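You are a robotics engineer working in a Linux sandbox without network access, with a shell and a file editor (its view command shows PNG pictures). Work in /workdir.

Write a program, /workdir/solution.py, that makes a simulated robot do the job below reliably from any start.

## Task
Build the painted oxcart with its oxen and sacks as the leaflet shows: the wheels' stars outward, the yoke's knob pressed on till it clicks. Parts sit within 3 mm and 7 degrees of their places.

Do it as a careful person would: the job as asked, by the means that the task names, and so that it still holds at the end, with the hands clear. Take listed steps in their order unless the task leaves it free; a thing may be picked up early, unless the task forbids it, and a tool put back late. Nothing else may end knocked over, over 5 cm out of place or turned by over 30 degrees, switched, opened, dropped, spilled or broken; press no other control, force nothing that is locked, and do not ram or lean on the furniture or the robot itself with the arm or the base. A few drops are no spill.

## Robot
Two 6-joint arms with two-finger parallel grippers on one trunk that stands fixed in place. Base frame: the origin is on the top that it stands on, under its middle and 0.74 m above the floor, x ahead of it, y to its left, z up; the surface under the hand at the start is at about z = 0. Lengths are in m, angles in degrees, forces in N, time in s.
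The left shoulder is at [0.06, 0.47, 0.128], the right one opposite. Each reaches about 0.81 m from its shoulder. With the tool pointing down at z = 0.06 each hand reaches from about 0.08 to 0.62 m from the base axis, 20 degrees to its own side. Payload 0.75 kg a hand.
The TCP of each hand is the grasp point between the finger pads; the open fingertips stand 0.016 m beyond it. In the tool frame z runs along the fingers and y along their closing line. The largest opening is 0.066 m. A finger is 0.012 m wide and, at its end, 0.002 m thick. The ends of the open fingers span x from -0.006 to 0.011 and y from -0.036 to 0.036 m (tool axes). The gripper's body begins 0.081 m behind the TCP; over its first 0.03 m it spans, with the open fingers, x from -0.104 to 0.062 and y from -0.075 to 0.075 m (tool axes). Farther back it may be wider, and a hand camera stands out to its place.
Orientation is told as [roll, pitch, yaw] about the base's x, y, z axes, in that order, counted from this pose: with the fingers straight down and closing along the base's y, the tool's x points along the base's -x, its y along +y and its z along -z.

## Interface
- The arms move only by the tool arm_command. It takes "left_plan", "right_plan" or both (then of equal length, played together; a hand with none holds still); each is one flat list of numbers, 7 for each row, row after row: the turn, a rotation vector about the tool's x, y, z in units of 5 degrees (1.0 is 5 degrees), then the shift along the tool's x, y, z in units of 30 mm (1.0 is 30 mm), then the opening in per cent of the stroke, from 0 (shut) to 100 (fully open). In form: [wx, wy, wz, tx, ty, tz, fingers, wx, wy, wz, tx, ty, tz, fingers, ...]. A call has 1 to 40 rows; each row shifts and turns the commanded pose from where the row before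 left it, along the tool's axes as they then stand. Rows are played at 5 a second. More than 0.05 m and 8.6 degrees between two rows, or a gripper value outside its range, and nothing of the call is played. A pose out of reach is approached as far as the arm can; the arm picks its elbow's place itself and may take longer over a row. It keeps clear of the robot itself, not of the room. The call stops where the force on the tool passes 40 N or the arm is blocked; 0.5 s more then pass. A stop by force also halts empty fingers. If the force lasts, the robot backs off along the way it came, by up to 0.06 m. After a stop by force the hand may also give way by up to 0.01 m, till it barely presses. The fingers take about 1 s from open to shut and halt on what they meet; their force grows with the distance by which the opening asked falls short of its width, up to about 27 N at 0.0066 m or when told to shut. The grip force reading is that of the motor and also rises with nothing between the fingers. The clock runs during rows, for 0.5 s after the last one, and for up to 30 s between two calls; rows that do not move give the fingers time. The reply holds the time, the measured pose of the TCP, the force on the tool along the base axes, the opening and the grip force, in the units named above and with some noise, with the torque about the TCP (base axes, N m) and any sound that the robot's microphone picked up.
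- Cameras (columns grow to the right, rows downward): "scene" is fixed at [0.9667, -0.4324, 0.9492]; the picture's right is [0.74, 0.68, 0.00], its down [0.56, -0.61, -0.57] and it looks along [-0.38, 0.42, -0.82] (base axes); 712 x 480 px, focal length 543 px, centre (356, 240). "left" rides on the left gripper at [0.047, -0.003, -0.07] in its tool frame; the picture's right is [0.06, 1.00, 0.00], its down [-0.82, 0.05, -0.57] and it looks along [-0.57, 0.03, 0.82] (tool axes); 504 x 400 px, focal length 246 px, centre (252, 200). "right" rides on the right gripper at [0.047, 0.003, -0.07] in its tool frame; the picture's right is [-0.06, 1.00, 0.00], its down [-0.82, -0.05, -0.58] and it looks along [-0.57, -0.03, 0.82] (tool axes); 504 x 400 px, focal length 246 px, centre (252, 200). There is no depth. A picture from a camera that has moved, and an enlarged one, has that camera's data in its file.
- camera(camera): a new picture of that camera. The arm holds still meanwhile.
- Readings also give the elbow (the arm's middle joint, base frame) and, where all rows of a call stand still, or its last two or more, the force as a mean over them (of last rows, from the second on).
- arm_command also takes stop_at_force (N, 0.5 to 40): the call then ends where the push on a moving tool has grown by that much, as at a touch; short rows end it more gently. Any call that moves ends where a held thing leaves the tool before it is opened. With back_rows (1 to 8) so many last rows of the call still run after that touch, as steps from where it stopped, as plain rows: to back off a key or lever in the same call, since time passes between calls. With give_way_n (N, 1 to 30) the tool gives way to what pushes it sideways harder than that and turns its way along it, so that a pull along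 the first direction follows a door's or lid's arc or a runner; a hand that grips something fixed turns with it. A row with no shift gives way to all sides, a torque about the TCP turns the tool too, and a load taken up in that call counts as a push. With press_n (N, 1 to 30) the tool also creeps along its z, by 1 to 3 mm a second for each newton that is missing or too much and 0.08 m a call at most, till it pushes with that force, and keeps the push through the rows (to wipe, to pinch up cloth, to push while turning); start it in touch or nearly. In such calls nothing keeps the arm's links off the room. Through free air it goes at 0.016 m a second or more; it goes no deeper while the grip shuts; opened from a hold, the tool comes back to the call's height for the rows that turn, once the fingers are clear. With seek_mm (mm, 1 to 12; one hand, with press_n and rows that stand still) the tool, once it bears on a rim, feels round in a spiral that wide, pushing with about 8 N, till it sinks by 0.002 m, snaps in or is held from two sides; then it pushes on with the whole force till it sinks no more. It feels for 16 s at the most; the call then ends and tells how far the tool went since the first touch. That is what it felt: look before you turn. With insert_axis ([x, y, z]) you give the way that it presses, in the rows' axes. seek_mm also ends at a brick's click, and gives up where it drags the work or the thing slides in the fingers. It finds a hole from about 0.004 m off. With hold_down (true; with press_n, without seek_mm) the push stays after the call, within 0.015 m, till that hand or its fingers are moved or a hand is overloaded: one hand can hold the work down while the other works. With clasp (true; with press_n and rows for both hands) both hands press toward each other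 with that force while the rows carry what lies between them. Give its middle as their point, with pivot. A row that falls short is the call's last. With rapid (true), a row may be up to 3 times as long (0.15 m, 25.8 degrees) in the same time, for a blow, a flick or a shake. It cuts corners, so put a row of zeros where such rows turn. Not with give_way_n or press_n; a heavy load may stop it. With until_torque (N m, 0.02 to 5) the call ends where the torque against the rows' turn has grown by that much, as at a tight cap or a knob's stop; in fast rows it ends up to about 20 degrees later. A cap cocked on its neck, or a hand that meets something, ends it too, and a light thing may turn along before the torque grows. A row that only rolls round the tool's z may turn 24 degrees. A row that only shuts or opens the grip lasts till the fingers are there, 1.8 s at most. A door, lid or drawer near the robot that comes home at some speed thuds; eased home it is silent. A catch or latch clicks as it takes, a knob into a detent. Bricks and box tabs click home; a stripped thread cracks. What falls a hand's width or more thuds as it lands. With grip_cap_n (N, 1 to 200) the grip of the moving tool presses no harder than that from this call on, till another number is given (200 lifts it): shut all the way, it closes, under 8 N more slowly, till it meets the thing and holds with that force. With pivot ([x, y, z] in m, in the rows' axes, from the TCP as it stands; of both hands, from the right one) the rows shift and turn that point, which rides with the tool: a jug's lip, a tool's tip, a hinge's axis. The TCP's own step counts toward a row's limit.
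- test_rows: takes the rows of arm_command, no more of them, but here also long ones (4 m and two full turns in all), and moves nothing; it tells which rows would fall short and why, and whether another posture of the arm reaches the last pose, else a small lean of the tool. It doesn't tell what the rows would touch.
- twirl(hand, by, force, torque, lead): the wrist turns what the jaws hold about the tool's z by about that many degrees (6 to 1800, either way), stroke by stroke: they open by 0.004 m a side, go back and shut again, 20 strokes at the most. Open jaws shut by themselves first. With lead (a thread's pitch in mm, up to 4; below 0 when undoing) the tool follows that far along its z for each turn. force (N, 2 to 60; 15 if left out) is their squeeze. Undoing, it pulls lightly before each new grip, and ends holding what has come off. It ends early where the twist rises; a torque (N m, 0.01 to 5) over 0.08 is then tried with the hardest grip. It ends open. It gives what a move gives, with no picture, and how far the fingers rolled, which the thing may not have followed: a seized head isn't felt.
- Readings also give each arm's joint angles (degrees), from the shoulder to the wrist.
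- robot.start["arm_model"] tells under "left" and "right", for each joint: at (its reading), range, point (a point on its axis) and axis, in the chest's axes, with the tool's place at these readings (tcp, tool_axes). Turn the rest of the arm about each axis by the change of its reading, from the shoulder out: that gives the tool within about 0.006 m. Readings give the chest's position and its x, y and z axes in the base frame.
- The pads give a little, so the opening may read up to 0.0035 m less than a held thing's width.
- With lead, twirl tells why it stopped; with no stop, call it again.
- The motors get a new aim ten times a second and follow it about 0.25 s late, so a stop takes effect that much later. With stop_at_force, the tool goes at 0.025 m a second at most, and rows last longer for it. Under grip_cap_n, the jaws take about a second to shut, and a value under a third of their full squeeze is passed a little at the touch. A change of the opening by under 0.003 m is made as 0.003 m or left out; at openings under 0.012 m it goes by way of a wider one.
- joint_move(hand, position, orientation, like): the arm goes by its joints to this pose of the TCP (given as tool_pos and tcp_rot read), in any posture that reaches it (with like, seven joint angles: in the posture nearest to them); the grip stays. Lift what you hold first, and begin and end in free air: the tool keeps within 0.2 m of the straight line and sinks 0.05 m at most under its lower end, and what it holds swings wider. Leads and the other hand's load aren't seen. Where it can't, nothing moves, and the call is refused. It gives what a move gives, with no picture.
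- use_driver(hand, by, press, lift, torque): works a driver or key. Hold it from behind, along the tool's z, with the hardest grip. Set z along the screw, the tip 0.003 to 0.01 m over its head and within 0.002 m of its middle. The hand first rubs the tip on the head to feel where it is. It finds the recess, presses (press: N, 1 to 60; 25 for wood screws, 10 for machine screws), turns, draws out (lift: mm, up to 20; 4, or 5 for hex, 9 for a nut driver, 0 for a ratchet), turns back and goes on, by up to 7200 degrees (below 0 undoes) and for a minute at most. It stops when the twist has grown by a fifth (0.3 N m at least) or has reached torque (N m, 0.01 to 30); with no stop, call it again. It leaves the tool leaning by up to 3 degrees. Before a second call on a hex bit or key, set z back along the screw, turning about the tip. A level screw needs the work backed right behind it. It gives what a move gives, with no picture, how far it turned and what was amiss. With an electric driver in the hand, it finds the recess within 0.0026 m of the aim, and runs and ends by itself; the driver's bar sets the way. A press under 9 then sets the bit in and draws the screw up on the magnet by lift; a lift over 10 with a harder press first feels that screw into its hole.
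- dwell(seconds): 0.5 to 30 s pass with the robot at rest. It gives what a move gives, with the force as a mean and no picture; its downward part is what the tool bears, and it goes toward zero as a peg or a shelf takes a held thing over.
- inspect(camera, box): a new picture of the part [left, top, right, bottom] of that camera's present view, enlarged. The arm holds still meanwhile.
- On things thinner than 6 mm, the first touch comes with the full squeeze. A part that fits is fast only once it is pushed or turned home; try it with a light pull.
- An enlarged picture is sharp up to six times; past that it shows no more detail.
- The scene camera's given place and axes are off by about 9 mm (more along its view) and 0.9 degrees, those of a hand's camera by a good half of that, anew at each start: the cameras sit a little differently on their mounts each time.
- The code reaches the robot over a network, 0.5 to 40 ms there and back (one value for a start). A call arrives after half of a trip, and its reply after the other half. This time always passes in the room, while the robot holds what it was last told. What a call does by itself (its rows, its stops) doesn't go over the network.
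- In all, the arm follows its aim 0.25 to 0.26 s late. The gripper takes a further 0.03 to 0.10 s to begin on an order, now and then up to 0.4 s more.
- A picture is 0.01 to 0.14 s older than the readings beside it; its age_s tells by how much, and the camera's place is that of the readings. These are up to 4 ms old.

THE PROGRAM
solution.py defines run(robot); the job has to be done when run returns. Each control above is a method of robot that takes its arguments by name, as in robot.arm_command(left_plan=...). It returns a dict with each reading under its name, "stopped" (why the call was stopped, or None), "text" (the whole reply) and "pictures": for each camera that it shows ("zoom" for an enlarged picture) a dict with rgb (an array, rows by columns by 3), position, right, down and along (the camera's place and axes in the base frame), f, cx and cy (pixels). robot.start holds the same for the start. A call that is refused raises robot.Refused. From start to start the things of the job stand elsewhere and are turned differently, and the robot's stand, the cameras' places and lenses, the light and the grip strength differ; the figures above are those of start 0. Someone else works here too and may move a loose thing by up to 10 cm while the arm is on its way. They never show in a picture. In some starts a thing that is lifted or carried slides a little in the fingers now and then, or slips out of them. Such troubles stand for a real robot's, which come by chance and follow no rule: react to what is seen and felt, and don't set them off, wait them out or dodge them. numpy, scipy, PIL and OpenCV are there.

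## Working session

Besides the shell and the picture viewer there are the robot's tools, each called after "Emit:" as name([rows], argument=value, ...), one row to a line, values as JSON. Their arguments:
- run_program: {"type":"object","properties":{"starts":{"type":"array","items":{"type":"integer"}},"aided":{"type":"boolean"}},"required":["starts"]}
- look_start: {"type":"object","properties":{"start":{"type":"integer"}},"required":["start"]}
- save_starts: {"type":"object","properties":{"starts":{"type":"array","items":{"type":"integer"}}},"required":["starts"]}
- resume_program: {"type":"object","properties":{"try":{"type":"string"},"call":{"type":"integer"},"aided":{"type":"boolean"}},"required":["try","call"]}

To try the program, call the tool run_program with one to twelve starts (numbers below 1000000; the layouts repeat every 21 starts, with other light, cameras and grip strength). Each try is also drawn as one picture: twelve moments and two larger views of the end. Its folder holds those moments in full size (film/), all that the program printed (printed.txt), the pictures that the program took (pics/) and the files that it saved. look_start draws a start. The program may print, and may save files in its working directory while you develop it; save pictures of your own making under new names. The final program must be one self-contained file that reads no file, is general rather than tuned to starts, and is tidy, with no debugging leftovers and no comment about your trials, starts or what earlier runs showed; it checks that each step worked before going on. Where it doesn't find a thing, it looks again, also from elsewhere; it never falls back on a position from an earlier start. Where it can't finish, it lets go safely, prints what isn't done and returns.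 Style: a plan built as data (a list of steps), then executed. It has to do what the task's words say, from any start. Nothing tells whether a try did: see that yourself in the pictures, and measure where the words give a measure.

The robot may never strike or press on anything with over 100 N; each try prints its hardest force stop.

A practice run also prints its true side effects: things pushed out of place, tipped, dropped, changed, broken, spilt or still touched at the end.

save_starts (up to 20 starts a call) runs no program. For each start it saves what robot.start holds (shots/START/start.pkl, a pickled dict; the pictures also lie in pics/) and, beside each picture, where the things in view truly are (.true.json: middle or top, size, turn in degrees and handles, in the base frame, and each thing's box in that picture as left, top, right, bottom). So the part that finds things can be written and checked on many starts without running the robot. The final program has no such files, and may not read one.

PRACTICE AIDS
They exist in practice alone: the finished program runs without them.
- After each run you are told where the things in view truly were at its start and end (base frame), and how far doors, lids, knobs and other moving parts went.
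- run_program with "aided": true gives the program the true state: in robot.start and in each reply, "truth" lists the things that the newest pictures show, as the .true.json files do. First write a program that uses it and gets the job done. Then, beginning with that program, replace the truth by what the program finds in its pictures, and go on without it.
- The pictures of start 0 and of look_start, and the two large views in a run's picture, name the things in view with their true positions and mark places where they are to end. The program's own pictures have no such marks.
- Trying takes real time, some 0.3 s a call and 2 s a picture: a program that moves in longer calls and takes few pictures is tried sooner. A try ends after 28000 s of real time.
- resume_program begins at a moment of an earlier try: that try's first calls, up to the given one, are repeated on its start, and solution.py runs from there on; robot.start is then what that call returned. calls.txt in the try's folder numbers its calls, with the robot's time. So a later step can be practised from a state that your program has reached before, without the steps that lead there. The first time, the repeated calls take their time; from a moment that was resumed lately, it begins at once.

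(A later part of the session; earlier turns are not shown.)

```bash
cd /workdir && ls && cat tmp/t3.py && cat tmp/e12.py && cat tmp/e10.py && cat tmp/e9.py && wc -l src/*
```

```text
G
L.py
PU
S
T
build.py
dev.py
ed.py
mont.py
old
pics
py
runs
shots
sm.py
solution.py
src
start0
tmp
tools_sheet.py
v.py
from L import *
class B(Builder):
    def __init__(s,shop):
        s.shop=shop;s.planner=Planner(shop);s.arms=s.planner.arms;s.o=''
        shop.leaflet=[b for b in shop.things if b.kind=='leaflet'][0]
        shop.homes={b:b.pose for b in (*shop.floors,shop.leaflet)};s.placed={}
    def slide(s,body,trouble):
        p=s.planner.next_push(body,trouble)
        if p:body.pose=slid(body,p.point,p.by);s.o+=f' {body.kind.split()[-1][0]}({p.by[0]/MM:.0f},{p.by[1]/MM:.0f})'
        return bool(p)
def sim(shop,steps=PLAN):
    b=B(shop);P=b.planner
    for a in P.arms:a.way_out=None
    for s in steps:
        for k in range(14):
            parts=P.parts_for(PLAN[[t.name for t in PLAN].index(s.name):])
            if not any(a.held for a in P.arms) and parts[0].kind==s.kind:
                if s is PLAN[0] and b.make_room():continue
                c=P.easiest_put(s,parts[0]).cost;at=shop.bed.pose
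                if c>12 and (m:=P.clear_lane()).arm and m.step:m.part.pose=shop.bed.pose@m.step.place;b.o+=' clear';continue
                if b.bring_bed_nearer(lambda:P.easiest_put(s,parts[0]).cost):b.o+=f'{s.kind[:3]}{c:.0f}@{at[0,3]*100:.0f},{at[1,3]*100:.0f},{yaw_of(at)/DEG:.0f}';continue
            m=P.next_move(s,parts)
            if m.arm is None:
                b.o+=f' [{s.name}:X]';shop.things.append(Body(s.kind,s.place,shop.bed))
                for a in P.arms:
                    if a.held:a.held=None;b.o+='held'
                shop.things.remove(parts[0])
                break
            if m.receiver and m.arm.held:b.o+=f' H{m.cost:.0f}';m.arm.held=None;m=m.receiver
            if not m.arm.held:m.arm.held=m.part;m.part.carrier=m.arm.tool;m.part.local=inv(m.grip);m.arm.width=m.width-MM;c0=m.pick.cost;continue
            m.arm.held=m.part.carrier=None;m.part.pose=shop.bed.pose@m.step.place
            if m.step is not s or m.cost+c0>6:b.o+=f" {m.part.kind[:3]}{m.arm.hand[0].upper()}{c0:.0f}+{m.put.cost:.0f}"+('' if m.step is s else '>')
            if m.step is s:m.part.ride_on(shop.bed);b.placed[s.name]=m.part;break
        else:b.o+=' LOOP'
    if steps is PLAN:
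        while b.put_leaflet_back():pass
        b.o+=f' lf{norm(b.leaflet_shift()).max()/MM:.0f}'
    return b.o
if __name__=='__main__':
  for f in sys.argv[1:]:
    t=time.time();print(f,sim(load(f'tmp/lay{f}.pkl')[0]),round(time.time()-t),flush=True)
PLAN[:]=[s for s in PLAN if s.name=='front sack']
_run=run
def run(robot):
    import traceback
    robot=Spy(robot);made=[];init=Builder.__init__
    Builder.__init__=lambda s,r:(made.append(s),init(s,r))[1]
    try:_run(robot)
    except Exception: note('! crash',traceback.format_exc());print(traceback.format_exc()[-300:])
    shop=made[0].shop;dump('end',shop,shop.shoot('scene',shop.bed.middle,.16),DEV['truth']);note('end',time.time()-DEV['t0'])
del PLAN[3:]

_run=run
def run(robot):
    import traceback
    robot=Spy(robot);made=[];init=Builder.__init__
    Builder.__init__=lambda s,r:(made.append(s),init(s,r))[1]
    try:_run(robot)
    except Exception: note('! crash',traceback.format_exc());print(traceback.format_exc()[-300:])
    shop=made[0].shop;dump('end',shop,shop.shoot('scene',shop.bed.middle,.16),DEV['truth']);note('end',time.time()-DEV['t0'])

_run=run
def run(robot):
    import traceback
    robot=Spy(robot);made=[];init=Builder.__init__
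    Builder.__init__=lambda s,r:(made.append(s),init(s,r))[1]
    try:_run(robot)
    except Exception: note('! crash',traceback.format_exc());print(traceback.format_exc()[-300:])
    shop=made[0].shop;dump('end',shop,shop.shoot('scene',shop.bed.middle,.16),DEV['truth']);note('end',time.time()-DEV['t0'])
   173 src/a_geom.py
   171 src/b_shape.py
   184 src/c_parts.py
   180 src/d_see.py
   158 src/e_find.py
   173 src/f_arm.py
   190 src/g_plan.py
   340 src/h_shop.py
   304 src/i_move.py
   298 src/j_work.py
   245 src/k_run.py
    66 src/x_dev.py
  2482 total
```

```bash
cd /workdir && sed -i 's/b.leaflet_shift()/shop.leaflet_shift()/' tmp/t3.py && (./py tmp/t3.py 0 5 > tmp/t3a.txt 2>&1 &) ; cat src/j_work.py
```

```text
# ---------------------------------------------------------------- carrying out a move

IN_HAND = spread(3, 3, 3, 2, 2, 2)


def offset_from(shop, step, part):
    """How far the part still has to go along the step's way, how far it is beside that, and its angle."""
    goal, way = shop.bed.pose @ step.place, shop.bed.pose[:3, :3] @ step.way
    left = (goal[:3, 3] - part.pose[:3, 3]) @ way
    return left, norm(part.pose[:3, 3] + way * left - goal[:3, 3]), mismatch(part.kind, goal, part.pose)[1]


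def on_its_way(shop, step, part):
    """Whether the part is lined up with a deep seat, or already in it."""
    left, aside, angle = offset_from(shop, step, part)
    return step.depth > 8 * MM and left < step.depth + step.lead + 5 * MM and aside < 5 * MM and angle < 15 * DEG


def perched(shop, step, part):
    """Whether the part stands on its seat, if not yet home."""
    left, aside, angle = offset_from(shop, step, part)
    return abs(left) < 6 * MM and aside < 3.5 * MM and angle < 25 * DEG


class Handling:
    """One arm at work on one part."""

    def __init__(self, shop, move):
        self.shop, self.move, self.arm, self.part, self.step = shop, move, move.arm, move.part, move.step

    def watch(self, doubt):
        """Measure the part together with the tool and the bed."""
        if self.shop.look(self.arm, self.part, doubt).credit(self.part) < 0.3:
            if self.part is not self.arm.held or not self.arm.holds_something():
                self.shop.lose(self.part)
                raise Trouble(f"the {self.part.kind} isn't where it should be")

    def withdraw(self, by):
        start = self.arm.tool.pose
        for share in (0.2, 0.5, 1):
            self.arm.glide(shifted(start, by * share), 5 * MM)

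    def close_on(self):
        """Bring the open jaws round the part, correcting by looks on the way, and shut them."""
        arm, part, pick = self.arm, self.part, self.move.pick
        grip = self.move.grip if part.carrier else inv(part.pose) @ pick.tool
        arm.opening = pick.opening
        self.shop.travel(arm, shifted(part.pose @ grip, pick.way_out * STAND_OFF))
        for share in (0.7, 0.4, 0.15, 0):
            if share in (0.7, 0.15):
                self.watch(FREE)
                distance, angle = gap_between(part.pose @ grip, pick.tool)
                if distance > 0.015 or angle > 15 * DEG:
                    raise Trouble(f"the {part.kind} lies otherwise than it seemed")
            arm.glide(shifted(part.pose @ grip, pick.way_out * STAND_OFF * share), 6 * MM)
            arm.way_out = pick.way_out * STAND_OFF * (1 - share)
        arm.settle(part.pose @ grip)
        miss = carry(inv(arm.tool.pose) @ part.pose @ grip, PINCH) - PINCH
        arm.grip(0)
        note("grasp miss", miss / MM, "width", arm.width / MM, self.move.width / MM)  # dev
        if not arm.holds_something() or abs(arm.width - self.move.width - 2 * MM) > 10 * MM:
            arm.grip(pick.opening)
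            raise Trouble(f"the jaws didn't get hold of the {part.kind}")
        arm.held, part.carrier, part.local = part, arm.tool, shifted(inv(self.move.grip), miss * [1, 0, 1])

    def lift(self):
        """Lift the part clear. If it jams in its rack and the tray comes along, set both down again."""
        shop, arm, part, start = self.shop, self.arm, self.part, self.arm.tool.pose
        skin, heights = carry(part.pose, part.shape.skin(4 * MM)), LIFT + np.arange(4) * 0.015
        room = clearance(skin + np.multiply.outer(heights, EZ)[:, None], shop.around(part), 5 * MM).min(1)
        foot = skin[skin[:, 2].argmin()]
        trays = {tray: shop.seen_at(tray, foot) for tray in shop.floors[1:] if part.kind in RACKED and floor_height(foot, [tray])}
        for height in (0.007, 0.014, 0.023, heights[room.argmax()]):
            arm.glide(shifted(start, EZ * height), 5 * MM)
            note("  lift", (arm.tool.pose - start)[:3, 3] / MM, [round(norm(shop.seen_at(tray, foot) - was) / MM, 1) for tray, was in trays.items()])  # dev
            if any(norm(shop.seen_at(tray, foot) - was) > 5 * MM for tray, was in trays.items()):
                arm.settle(start)
                self.let_go(self.move.pick)
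                raise Trouble(f"the {part.kind} jams in its rack")

    def let_go(self, stance):
        arm = self.arm
        arm.relax()
        self.part.ride_on(None)
        arm.held, arm.way_out = None, stance.way_out * STAND_OFF
        arm.grip(stance.opening)
        self.withdraw(arm.way_out)
        arm.way_out = None

    def take(self):
        arm, part = self.arm, self.part
        self.close_on()
        if not (self.step and on_its_way(self.shop, self.step, part)):
            self.lift()
        arm.way_out = None
        self.watch(FREE)
        note("in hand", twist_between(inv(self.move.grip), part.local) / TWIST_UNITS)  # dev

    def hand_over(self):
        arm, put = self.arm, self.move.put
        self.shop.travel(arm, put.tool)
        arm.settle(put.tool, 3 * MM)
        taking = Handling(self.shop, self.move.receiver)
        taking.close_on()
        arm.held = taking.arm.way_out = None
        arm.grip(put.opening)
        self.withdraw(put.way_out * STAND_OFF)
        self.shop.park(arm)
        taking.watch(FREE)


class Fitting(Handling):
    """Sets a held part in its place."""

    def __init__(self, shop, move):
        super().__init__(shop, move)
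        self.goal = Frame(inv(shop.bed.pose) @ move.put.tool @ inv(move.grip), shop.bed)

    @property
    def way(self):
        return self.shop.bed.pose[:3, :3] @ self.step.way

    def aim(self, back, aside=0.0):
        """The tool pose that holds the part this far before its place."""
        tool = shifted(self.goal.pose, aside - self.way * back) @ inv(self.part.local)
        if self.arm.joints(tool)[1] > LONGEST_SPAN + 4 * MM:
            raise Trouble(f"the {self.part.kind} can't be set in from this grip")
        return tool

    def watch(self, doubt):
        super().watch(doubt)
        if self.arm.held and room_for(self.aim(0)[None], self.arm.width, self.shop.around(self.part))[0] < -3.5 * MM:
            raise Trouble(f"the {self.part.kind} has shifted in the fingers, which would be in the way")

    def to_go(self):
        return (self.goal.pose[:3, 3] - self.part.pose[:3, 3]) @ self.way

    def off_line(self):
        return self.part.pose[:3, 3] + self.way * self.to_go() - self.goal.pose[:3, 3]

    def tilt(self):
        return twist_between(self.goal.pose, self.part.pose)[:3]

    def feed(self, until, snag, aside):
        """Go in by steps till the part is that near or goes no further; line it up well before where it may snag."""
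        stalls, pauses = 0, 3
        for _ in range(50):
            left, bearing = self.to_go(), self.way[2] > -0.9 or self.arm.force[2] > 6.5
            if left < until + 0.5 * MM or stalls >= (2 if left < 2.5 * MM else 3 if bearing else 5):
                return
            stride = np.clip(min(abs(left - snag), left) / 2, 2 * MM, 12 * MM if left > snag else 8 * MM)
            pause = pauses > 0 and MM < left - snag < 5 * MM and norm(self.off_line() - aside) > 0.8 * MM
            back = left - 0.4 * MM if pause else max(left - stride, until - 0.3 * MM) - 1.5 * MM * min(stalls, 2)
            gain = 0.5 if back > self.step.depth else LIFTING_JOINTS * 0.4 * (stalls > 1 and not bearing)
            self.arm.glide(self.aim(back, aside * (left > snag - 3 * MM)), 3 * MM, gain)
            self.arm.way_out = self.way * min(self.to_go() - self.step.depth - self.step.lead, 0)
            stalls, pauses = stalls + 1 if left - self.to_go() < 0.5 * MM and not pause else 0, pauses - pause
            note("  feed", self.to_go() / MM, self.off_line() / MM, self.tilt() / DEG)  # dev

    def insert(self):
        """Feed the part in; where it catches, draw it back and try again a little to one side."""
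        arm, part, depth = self.arm, self.part, self.step.depth
        across, (aside, drift), snag = np.linalg.svd(self.way[None])[2][1:], np.zeros((2, 3)), depth
        self.feed(depth + 7 * MM, snag, aside)
        self.watch(IN_HAND)
        for attempt in range(1, 13):
            for until in [depth - 7 * MM] * int(self.to_go() > depth - 5 * MM > 0.025) + [0]:
                self.feed(until, snag, aside)
                self.watch(IN_HAND)
                dip = np.cross(self.way, self.tilt())
                skew = norm(dip) * part.shape.radius * (depth > 0.03)
                beside = part.kind in SNUG and depth > 0 and norm(self.off_line()) > 5 * MM
                caught = beside or self.to_go() + skew > max(depth - 3.5 * MM, 3 * MM)
                if caught:
                    break
            note("try", attempt, self.to_go() / MM, self.off_line() / MM, self.tilt() / DEG, "in hand", twist_between(inv(self.move.grip), self.part.local) / TWIST_UNITS)  # dev
            if not caught and self.is_home(attempt):
                return
            aside = 0.4 * MM * (attempt - 1) ** 0.5 * np.array([np.cos(2.4 * attempt), np.sin(2.4 * attempt)]) @ across
            if caught and part.kind in PANELS and norm(dip) > 1.5 * DEG:
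                drift = drift + 1.1 * MM * unit(dip)
            aside, snag = aside + drift * caught, depth if caught or depth < 8 * MM or attempt % 3 == 0 else self.to_go()
            back = snag + 6 * MM + skew * caught
            arm.glide(shifted(arm.tool.pose, self.way * (self.to_go() - back)), 3 * MM, 0)
            arm.glide(self.aim(back, aside), 3 * MM, 0.4 * (back > depth))
        raise Trouble(f"the {part.kind} doesn't go in")

    def is_home(self, attempt):
        """Whether the part may be let go; one that is well in an upright seat drops the last bit by itself."""
        if not self.step.depth:
            return self.step.name == "a free place" or norm(self.off_line()) < (0.8 + 0.2 * attempt) * MM
        if self.part.kind == "wheel":
            return self.to_go() < (0.7 + 0.2 * attempt) * MM
        return self.to_go() < min((2 + 2 * attempt) * MM, max(8 * MM, 0.35 * self.step.depth))

    def set_in(self):
        arm, part, step = self.arm, self.part, self.step
        if not on_its_way(self.shop, step, part) or norm(self.tilt()) > 20 * DEG:
            self.shop.travel(arm, self.aim(step.depth + step.lead))
            self.watch(IN_HAND)
            arm.settle(self.aim(step.depth + step.lead), 2 * MM, 2)
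        self.insert()
        self.let_go(self.move.put)
        if part.kind in OXEN + SNUG and step.depth:
            part.pose = nearest_twin(part.kind, self.shop.bed.pose @ step.place, part.pose)
        self.watch(IN_HAND)
        note("left at", twist_between(nearest_twin(part.kind, step.place, self.goal.local), inv(self.shop.bed.pose) @ part.pose) / TWIST_UNITS)  # dev

    def wedges_stakes(self):
        """Whether the panel has slipped out of a groove and forces its stakes apart."""
        shop, part = self.shop, self.part
        pictures = [shop.shoot(self.arm.hand), shop.shoot("scene", part.middle, part.shape.radius + 0.012)]
        stakes = sorted((body for body in shop.things if body.kind == "stake"), key=lambda body: norm(body.middle - part.middle))[:2]
        trials = [Body("stake", stake.pose) for stake in stakes]
        for stake, trial in zip(stakes, trials):
            fit(shop.sights(pictures, [trial]), {trial: spread(4, 4, 1, 0.7, 0.7, 2)}, shop.in_sight(stake), (4, 2.5, 1.5))
        upright, seen = (norm(carry(a.pose, 0.05 * EZ) - carry(b.pose, 0.05 * EZ)) for a, b in (stakes, trials))
        if seen - upright > 2 * MM: note("! spread", (seen - upright) / MM)  # dev
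        return seen - upright > 3.3 * MM

    def take_out(self):
        self.move = self.move._replace(pick=self.move.put._replace(tool=self.part.pose @ self.move.grip))
        self.close_on()
        self.withdraw(-self.way * (self.step.depth + self.step.lead))
        self.arm.way_out = None
        self.watch(FREE)


class Stabling(Fitting):
    """Sets a held ox in its tight, shallow pocket."""

    def insert(self):
        """Let the lowest corner of the base in, then slide it into the pocket's corner."""
        entry, depth, no_offset = self.goal.local, self.step.depth, np.zeros(3)
        toward = np.sign(entry[:3, 2]) * [1, 1, 0]
        for turn, wider in ((0, 0), (0, 1.5), (1.5, 1), (-1.5, 1)):
            start = self.goal.local = nudged(entry, np.r_[EZ * turn * DEG, -toward * wider * MM])
            self.feed(depth + 7 * MM, depth, no_offset)
            self.watch(IN_HAND)
            self.feed(2.2 * MM, depth, no_offset)
            for slide in (2, 4, 5.5 + wider):
                self.goal.local = shifted(start, toward * slide * MM)
                self.arm.glide(self.aim(2.2 * MM), 3 * MM, 0)
                note("  slide", self.to_go() / MM, self.off_line() / MM, self.tilt() / DEG, self.arm.force)  # dev
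            self.feed(0.5 * MM, depth, no_offset)
            self.watch(IN_HAND)
            lowest = carry(inv(self.shop.bed.pose @ self.step.place) @ self.part.pose, self.part.shape.points)[:, 2].min()
            note("try", turn, lowest / MM, self.off_line() / MM, self.tilt() / DEG, "in hand", twist_between(inv(self.move.grip), self.part.local) / TWIST_UNITS, toward)  # dev
            if lowest < 3.3 * MM:
                return
            self.withdraw(EZ * 0.012)
        raise Trouble(f"the {self.part.kind} doesn't go in")


class Pressing(Handling):
    """Presses a part home with a flat of the fingers."""

    def flat(self):
        return (self.arm.tool.pose @ self.move.grip)[:3, 3]

    def off_top(self):
        return self.flat() - carry(self.part.pose, EZ * self.part.shape.points[:, 2].max())

    def aim(self, height):
        """The tool pose that has the flat this high over the part."""
        tool = self.move.pick.tool
        return shifted(tool, self.flat() - self.off_top() + EZ * height - (tool @ self.move.grip)[:3, 3])

    def touch(self):
        arm = self.arm
        arm.opening = self.move.pick.opening
        self.shop.travel(arm, self.aim(LIFT))
        arm.way_out = LIFT * EZ
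        for height in np.array([20, 12, 6, 3, 1]) * MM:
            if height in (20 * MM, 6 * MM):
                self.watch(IN_HAND / 25)
            arm.glide(self.aim(min(height, self.off_top()[2] - 0.3 * MM)), 3 * MM, 0.5 * (height > 2 * MM))
            note("  touch", self.off_top() / MM)  # dev

    def press(self):
        """Bear down harder and harder till it clicks. A part that is pushed askew jams, so steer against any drift."""
        arm = self.arm
        self.touch()
        start = self.flat()
        for stroke in range(36):
            if arm.clicked or norm(self.off_top()) > 12 * MM:
                break
            start = self.flat() if arm.force[2] < 9 else start
            rocking = max(stroke - 18, 0) * 0.12 * MM * rot(EZ * 0.8 * stroke)[0]
            steering = (start + rocking - self.flat()) * [1, 1, 0] * 40 * np.clip(arm.force[2] - 8, 0, 25)
            arm.bear(steering - EZ * np.clip(33 - arm.force[2], -3, 3), self.flat())
            note("  press", self.off_top() / MM, arm.force)  # dev
        note("! pressed", stroke, arm.clicked, self.off_top() / MM, arm.force)  # dev
        arm.relax()
        self.withdraw(arm.way_out)
        arm.way_out = None
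```

```bash
cd /workdir && cat src/k_run.py src/x_dev.py
```

```text
# ---------------------------------------------------------------- working through the plan

class Builder:
    TRIES = 30

    def __init__(self, robot):
        self.shop = Workshop(robot)
        self.planner, self.arms = Planner(self.shop), list(self.shop.arms.values())
        self.placed, self.pushes, self.troubled = {}, Counter(), False

    def open_steps(self):
        return [step for step in PLAN if step.name not in self.placed or self.placed[step.name].carrier is not self.shop.bed]

    def sits(self, step, part):
        left, aside, angle = offset_from(self.shop, step, part)
        if part.kind == "knob":
            return perched(self.shop, step, part) and any(arm.clicked for arm in self.arms)
        return abs(left) < 2.6 * MM and aside < (1.9 if part.kind == "sack" else 3) * MM and angle < 6.5 * DEG

    def tick_off(self, step):
        """Count the step as done if a part of its kind sits in its place."""
        for part in self.shop.loose_parts():
            if part.kind == step.kind and self.sits(step, part):
                part.ride_on(self.shop.bed)
                part.local = step.place if part.kind in SNUG else part.local
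                self.placed = {name: other for name, other in self.placed.items() if other is not part}
                self.placed[step.name], self.planner.tried, self.planner.detours = part, [], 0
                return True
        return False

    def slide(self, body, trouble):
        """Slide the body with the shut fingertips if that lessens the trouble, following it in the pictures."""
        push = self.planner.next_push(body, trouble) if self.pushes[body, len(self.placed)] < 5 else None
        if push is None:
            return False
        self.pushes[body, len(self.placed)] += 1
        shop, arm, stance, way, limit = self.shop, push.arm, push.stance, unit(push.by), trouble() + 2
        note("! push", body.kind, arm.hand, push.point / MM, push.by / MM, push.cost, stance.tool[:3, 2], stance.tool[:3, 1])  # dev
        arm.opening, touch = 0.0, Frame(inv(body.pose) @ stance.tool, body)
        shop.travel(arm, shifted(stance.tool, stance.way_out * STAND_OFF))
        shop.look(arm)
        start, goal, asked = touch.pose, carry(body.pose, push.point) + push.by, 0.0
        for share in (0.5, 0.2, 0):
            arm.glide(shifted(start, stance.way_out * STAND_OFF * share))
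        arm.way_out, left = stance.way_out * STAND_OFF - way * 0.015, norm(push.by)
        while left > 2 * MM and asked < norm(push.by) - left + 0.05 and (body is shop.bed or trouble() < limit):
            asked += min(0.01, left / 2 + MM)
            arm.glide(shifted(start, way * asked), 4 * MM, 0)
            if not shop.track(body, shop.overview(body)):
                raise Trouble(f"the {body.kind} can't be followed")
            before, left = left, (goal - carry(body.pose, push.point)) @ way
            note("  push", asked / MM, (arm.tool.pose[:3, 3] - start[:3, 3]) / MM, left / MM, twist_between(shop.homes[body], body.pose)[2:5] / TWIST_UNITS[2:5])  # dev
            if asked > 0.025 and before - left < MM and arm.force @ way < -18:
                note("! blocked")  # dev
                self.pushes[body, len(self.placed)] += 2
                break
        self.back_out(arm)
        return True

    def make_room(self):
        """Ease the leaflet back and out from under the arms, and draw the bed within easy reach."""
        bed, leaflet = self.shop.bed, self.shop.leaflet

        def leaflet_in_the_way():
            aside, too_far = max(abs(leaflet.middle[1]) - 0.03, 0), max(-self.shop.leaflet_shift()[:, 0].min() - 0.033, 0)
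            return 2500 * too_far + 90 * leaflet.pose[0, 3] + 70 * aside + 100 * leaflet.pose[1, 0] ** 2

        def bed_out_of_reach():
            far = max(bed.pose[0, 3] - 0.4, 0)
            return 120 * far + 800 * far ** 2 + (400 + 12000 * far) * bed.pose[1, 3] ** 2 + 40 * bed.pose[1, 0] ** 2

        return (self.slide(leaflet, leaflet_in_the_way) or any(map(self.widen_lane, self.shop.floors[1:]))
                or self.slide(bed, bed_out_of_reach))

    def widen_lane(self, tray):
        """Ease a tray that hems the bed in a little outward, with all that lies on it."""
        def hemming():
            too_far = max(gap_between(self.shop.homes[tray], tray.pose)[0] - 0.035, 0)
            return 2000 * too_far + 150 * max(0.28 - abs(tray.pose[1, 3]), 0)

        load = [part for part in self.shop.loose_parts() if floor_height(part.middle, [tray])]
        for part in load:
            part.ride_on(tray)
        try:
            return self.slide(tray, hemming)
        finally:
            for part in load:
                part.ride_on(None)

    def bring_bed_nearer(self, awkwardness):
        """Slide the bed to where the work is less awkward; a loaded one less readily, as the sacks creep."""
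        return awkwardness() > (6 if "front sack" in self.placed else 4) and self.slide(self.shop.bed, awkwardness)

    def put_leaflet_back(self):
        shop = self.shop
        return norm(shop.leaflet_shift()).max() > 0.044 and self.slide(shop.leaflet, lambda: 1000 * norm(shop.leaflet_shift()).max())

    def back_out(self, arm):
        by, arm.way_out = arm.way_out, None
        if by is not None:
            arm.relax()
            arm.glide(shifted(arm.tool.pose, by), 5 * MM, 0)

    def recover(self):
        """Get the hands out of the work, and look for what has fallen from them."""
        for arm in self.arms:
            if arm.held and not arm.holds_something():
                self.shop.lose(arm.held)
            self.back_out(arm)
        if self.shop.lost:
            self.shop.search()
        self.shop.review()

    def carry_out(self, move, step=None):
        """Take the move's part, or give it up if it is in the hand."""
        if move.arm is None:
            raise Trouble("there is no way to move the part")
        note("STEP", "PUT" if move.arm.held else "GET", step and step.name, "HAND" if move.receiver else "" if move.step is step else "STOP " + move.part.kind, move.arm.hand[0].upper(), move.cost, "z", move.put.tool[:3, 2], "x", move.put.tool[:3, 0])  # dev
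        self.planner.tried.append((move.put if move.arm.held else move.pick).tool)
        if not move.arm.held:
            for arm in self.arms:
                arm.clicked &= move.part.kind != "knob"
            Handling(self.shop, move).take()
            return True
        self.planner.detours += move.step is not step
        if move.receiver:
            Handling(self.shop, move).hand_over()
        elif move.step is step:
            self.set_in(move)
        else:
            Fitting(self.shop, move).set_in()
        return True

    def set_in(self, move):
        fitting = (Stabling if move.part.kind in OXEN else Fitting)(self.shop, move)
        fitting.set_in()
        if move.part.kind in PANELS and len(self.planner.tried) < 9 and fitting.wedges_stakes():
            fitting.take_out()
        elif not self.sits(move.step, move.part):
            self.measure(move.part, IN_HAND)

    def measure(self, part, doubt):
        """Have a good look at a part on the bed."""
        top, near = carry(part.pose, EZ * part.shape.points[:, 2].max()), self.planner.nearer_arm(part)
        for distance, arm in itertools.product((0.15, 0.22), (near, self.shop.other(near))):
            if self.shop.view(arm, top, distance):
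                return Handling(self.shop, Move(0, arm, part)).watch(doubt)

    def press_home(self, knob, step):
        planner = self.planner
        if self.bring_bed_nearer(lambda: min(planner.next_press(knob).cost, 30)):
            return True
        move = planner.next_press(knob)
        if move.arm is None:
            raise Trouble("the knob is out of reach")
        note("STEP PRESS knob", move.arm.hand, move.cost, move.arm.joints(move.pick.tool)[1] * 1000, "z", move.pick.tool[:3, 2])  # dev
        planner.tried.append(move.pick.tool)
        try:
            Pressing(self.shop, move).press()
        finally:
            if move.arm.clicked:
                knob.pose = self.shop.bed.pose @ step.place
        return True

    def advance(self, step):
        """Do the next thing that the step needs; returns whether there was one."""
        shop, planner, carrying = self.shop, self.planner, any(arm.held for arm in self.arms)
        if not carrying and self.open_steps()[:1] == [step]:
            shop.review()
            self.tick_off(step)
        if self.open_steps()[:1] != [step]:
            return False
        parts = planner.parts_for(self.open_steps())
        if not parts:
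            raise Trouble(f"no {step.kind} is to be seen")
        dump(f"at{DEV['calls']}", shop, self)  # dev
        if not carrying and parts[0].kind == step.kind:
            if step.kind == "knob" and perched(shop, step, parts[0]):
                return self.press_home(parts[0], step)
            if not self.placed and self.make_room():
                return True
            if planner.easiest_put(step, parts[0]).cost > 12 and (clearing := planner.clear_lane()).arm:
                return self.carry_out(clearing, step)
            if self.bring_bed_nearer(lambda: planner.easiest_put(step, parts[0]).cost):
                return True
        return self.carry_out(planner.next_move(step, parts), step)

    def empty_hands(self):
        return any(self.carry_out(self.planner.set_aside(arm.held)) for arm in self.arms if arm.held)

    def stand_back(self):
        self.shop.park(*self.arms)
        self.shop.review()

    def check_sacks(self):
        """Measure the sacks anew; one that has crept from its place counts as not done."""
        self.shop.review()
        for step in PLAN:
            sack = self.placed[step.name]
            if step.kind == "sack" and sack.carrier is self.shop.bed:
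                self.measure(sack, spread(1, 1, 1, 5, 5, 0.5))
                note("! sack", sack.local[:3, 3] / MM)  # dev
                if not self.sits(step, sack):
                    sack.ride_on(None)

    def keep_at(self, name, action, *arguments):
        """Repeat an action till it has nothing more to do, recovering from troubles; returns whether it got there."""
        for _ in range(self.TRIES):
            try:
                if self.troubled:
                    self.recover()
                self.troubled = False
                if not action(*arguments):
                    return True
            except (Trouble, self.shop.robot.Refused) as trouble:
                note("TROUBLE", trouble)  # dev
                if DEV["tr"]: self.troubled = True; DEV["troubles"] = DEV.get("troubles", 0) + 1; assert DEV["troubles"] < 18; continue  # dev
                print(f"{name}: {trouble}")
                self.troubled = True
        return False

    def build(self):
        """Work through the plan; a step whose part has left its place is taken up again."""
        for _ in range(2 * len(PLAN)):
            if not self.open_steps():
                self.keep_at("last check", self.check_sacks)
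                self.keep_at("last check", self.stand_back)
            steps = self.open_steps()
            if not steps or not self.keep_at(steps[0].name, self.advance, steps[0]):
                return


def run(robot):
    builder = Builder(robot)
    if builder.keep_at("looking round", builder.shop.prepare):
        builder.build()
        builder.keep_at("letting go", builder.empty_hands)
        builder.keep_at("leaflet", builder.put_leaflet_back)
        builder.keep_at("standing back", builder.stand_back)
        if norm(builder.shop.leaflet_shift()).max() > 0.05:
            print("Not done: the leaflet isn't back in its place.")
    undone = [step.name for step in builder.open_steps()]
    print(f"Not done: {', '.join(undone)}." if undone else "The oxcart is built.")

import pickle,sys,os
np.set_printoptions(precision=2,suppress=True,linewidth=200)
DEV=dict(n=0,calls=0,t=0.0,log=[],truth={},t0=time.time(),out=sys.stdout,tr=None)
def note(*a):
    print(f"[{DEV['calls']} {DEV['t']:.0f}]",*[round(float(v),2) if isinstance(v,(float,np.floating)) else v for v in a],file=DEV['out'],flush=True)
class Spy:
    def __init__(s,r):
        s.r=r;s.start=r.start;s.Refused=r.Refused;DEV['out']=open('out.txt','w');DEV['tr']=open('trace.txt','w')
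    def __getattr__(s,k):
        def f(**a):
            r=getattr(s.r,k)(**a);DEV['calls']+=1;DEV['t']=r.get('t',DEV['t'])
            if 'heard' in r['text'] and k!='arm_command':note('HEARD',k,r.get('heard'))
            if r.get('truth'):DEV['truth']=r['truth']
            return r
        return f
    def __getstate__(s):return {}
    def __setstate__(s,d):pass
def trace(arm,r):
    h=arm.hand
    if DEV['tr']:print(DEV['calls'],h,arm.tool.pose[:3,3]/MM,arm.q/DEG,'w',r[h+'_width'],r[h+'_grip_force'],'F',r[h+'_wrist_force'],'b',arm.bias/DEG,r['stopped'] or '',r.get('sound',''),file=DEV['tr'],flush=True)
    odd=[l for l in r['text'].splitlines() if not l.startswith(('t:','left','right','chest','heard','truth'))]
    if odd and odd!=DEV.get('odd'):DEV['odd']=odd;note('TEXT',str(odd)[:200])
    if r['stopped'] or r.get('sound') or 'heard' in r['text']:note('HEARD',r['stopped'],[l for l in r['text'].splitlines() if 'heard' in l])
def overlay(picture,show,bodies,k=1,g=0.8,count=500):
    im=(255*(picture.rgb/255.)**g).astype(np.uint8)
    if k!=1:im=cv2.resize(im,None,fx=k,fy=k,interpolation=cv2.INTER_CUBIC)
    for b in show:
        s=outline(picture,b,bodies,count) if picture.may_show(b) else None
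        if s is None: continue
        u=((picture.project(s[0])[0]+.5)*k-.5).round().astype(int);im[u[:,1],u[:,0]]=(0,255,255)
    return im
def freeze(o,memo):
    """plain-data copy of the model"""
    if isinstance(o,Shape) or isinstance(o,Spy):return None
    if isinstance(o,tuple) and hasattr(o,'_fields'):return {'__nt':type(o).__name__,'v':[freeze(v,memo) for v in o]}
    if isinstance(o,(list,tuple,set)):return type(o)(freeze(v,memo) for v in o) if not isinstance(o,set) else {'__set':[freeze(v,memo) for v in o]}
    if isinstance(o,dict):return {'__d':[(freeze(k,memo),freeze(v,memo)) for k,v in o.items()]}
    if isinstance(o,np.ndarray) and o.dtype==np.uint8 and o.ndim==3:return {'__im':cv2.imencode('.jpg',o,[cv2.IMWRITE_JPEG_QUALITY,96,cv2.IMWRITE_JPEG_SAMPLING_FACTOR,cv2.IMWRITE_JPEG_SAMPLING_FACTOR_444])[1]} if id(o) not in memo.get('skip',()) else None
    if type(o).__name__ in globals() and hasattr(o,'__dict__'):
        if id(o) not in memo:
            d=memo[id(o)]={'__c':type(o).__name__};d['v']={k:freeze(v,memo) for k,v in o.__dict__.items()}
        return memo[id(o)]
    return o
def thaw(o,memo):
    if isinstance(o,(list,tuple)):return type(o)(thaw(v,memo) for v in o)
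    if not isinstance(o,dict):return o
    if '__nt' in o:return globals()[o['__nt']](*thaw(o['v'],memo))
    if '__set' in o:return set(thaw(o['__set'],memo))
    if '__d' in o:return {thaw(k,memo):thaw(v,memo) for k,v in o['__d']}
    if '__im' in o:return cv2.imdecode(o['__im'],1)
    if id(o) not in memo:
        x=memo[id(o)]=object.__new__(globals()[o['__c']]);x.__dict__.update({k:thaw(v,memo) for k,v in o['v'].items()})
        if isinstance(x,Body):x.shape=SHAPES[x.kind]
    return memo[id(o)]
def dump(name,shop,*more):
    if DEV['tr']:pickle.dump(freeze((shop,*more),{'skip':{id(v.rgb) for v in shop.views.values()}}),open(name+'.pkl','wb'))
def load(f):return thaw(pickle.load(open(f,'rb')),{})
def show(shop,arm,pictures,marks,parts,result):
    DEV['n']+=1
    note(f"look{DEV['n']}",arm.hand,'dtool',twist_between(arm.tool_at(arm.q),arm.tool.pose)/TWIST_UNITS,'share',result.share(marks,arm.eye),result.share(marks,shop.scene),*[f"{p.kind} {result.share([p],arm.eye):.2f}/{result.share([p],shop.scene):.2f}" for p in parts])
    dump(f"look{DEV['n']:03d}",shop,arm,pictures,marks,parts,DEV['truth'])
def resumed(robot,f):
    robot=Spy(robot);shop,b=load(f);shop.robot=robot
    for a in shop.arms.values():a.robot=robot
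    return shop,b
```

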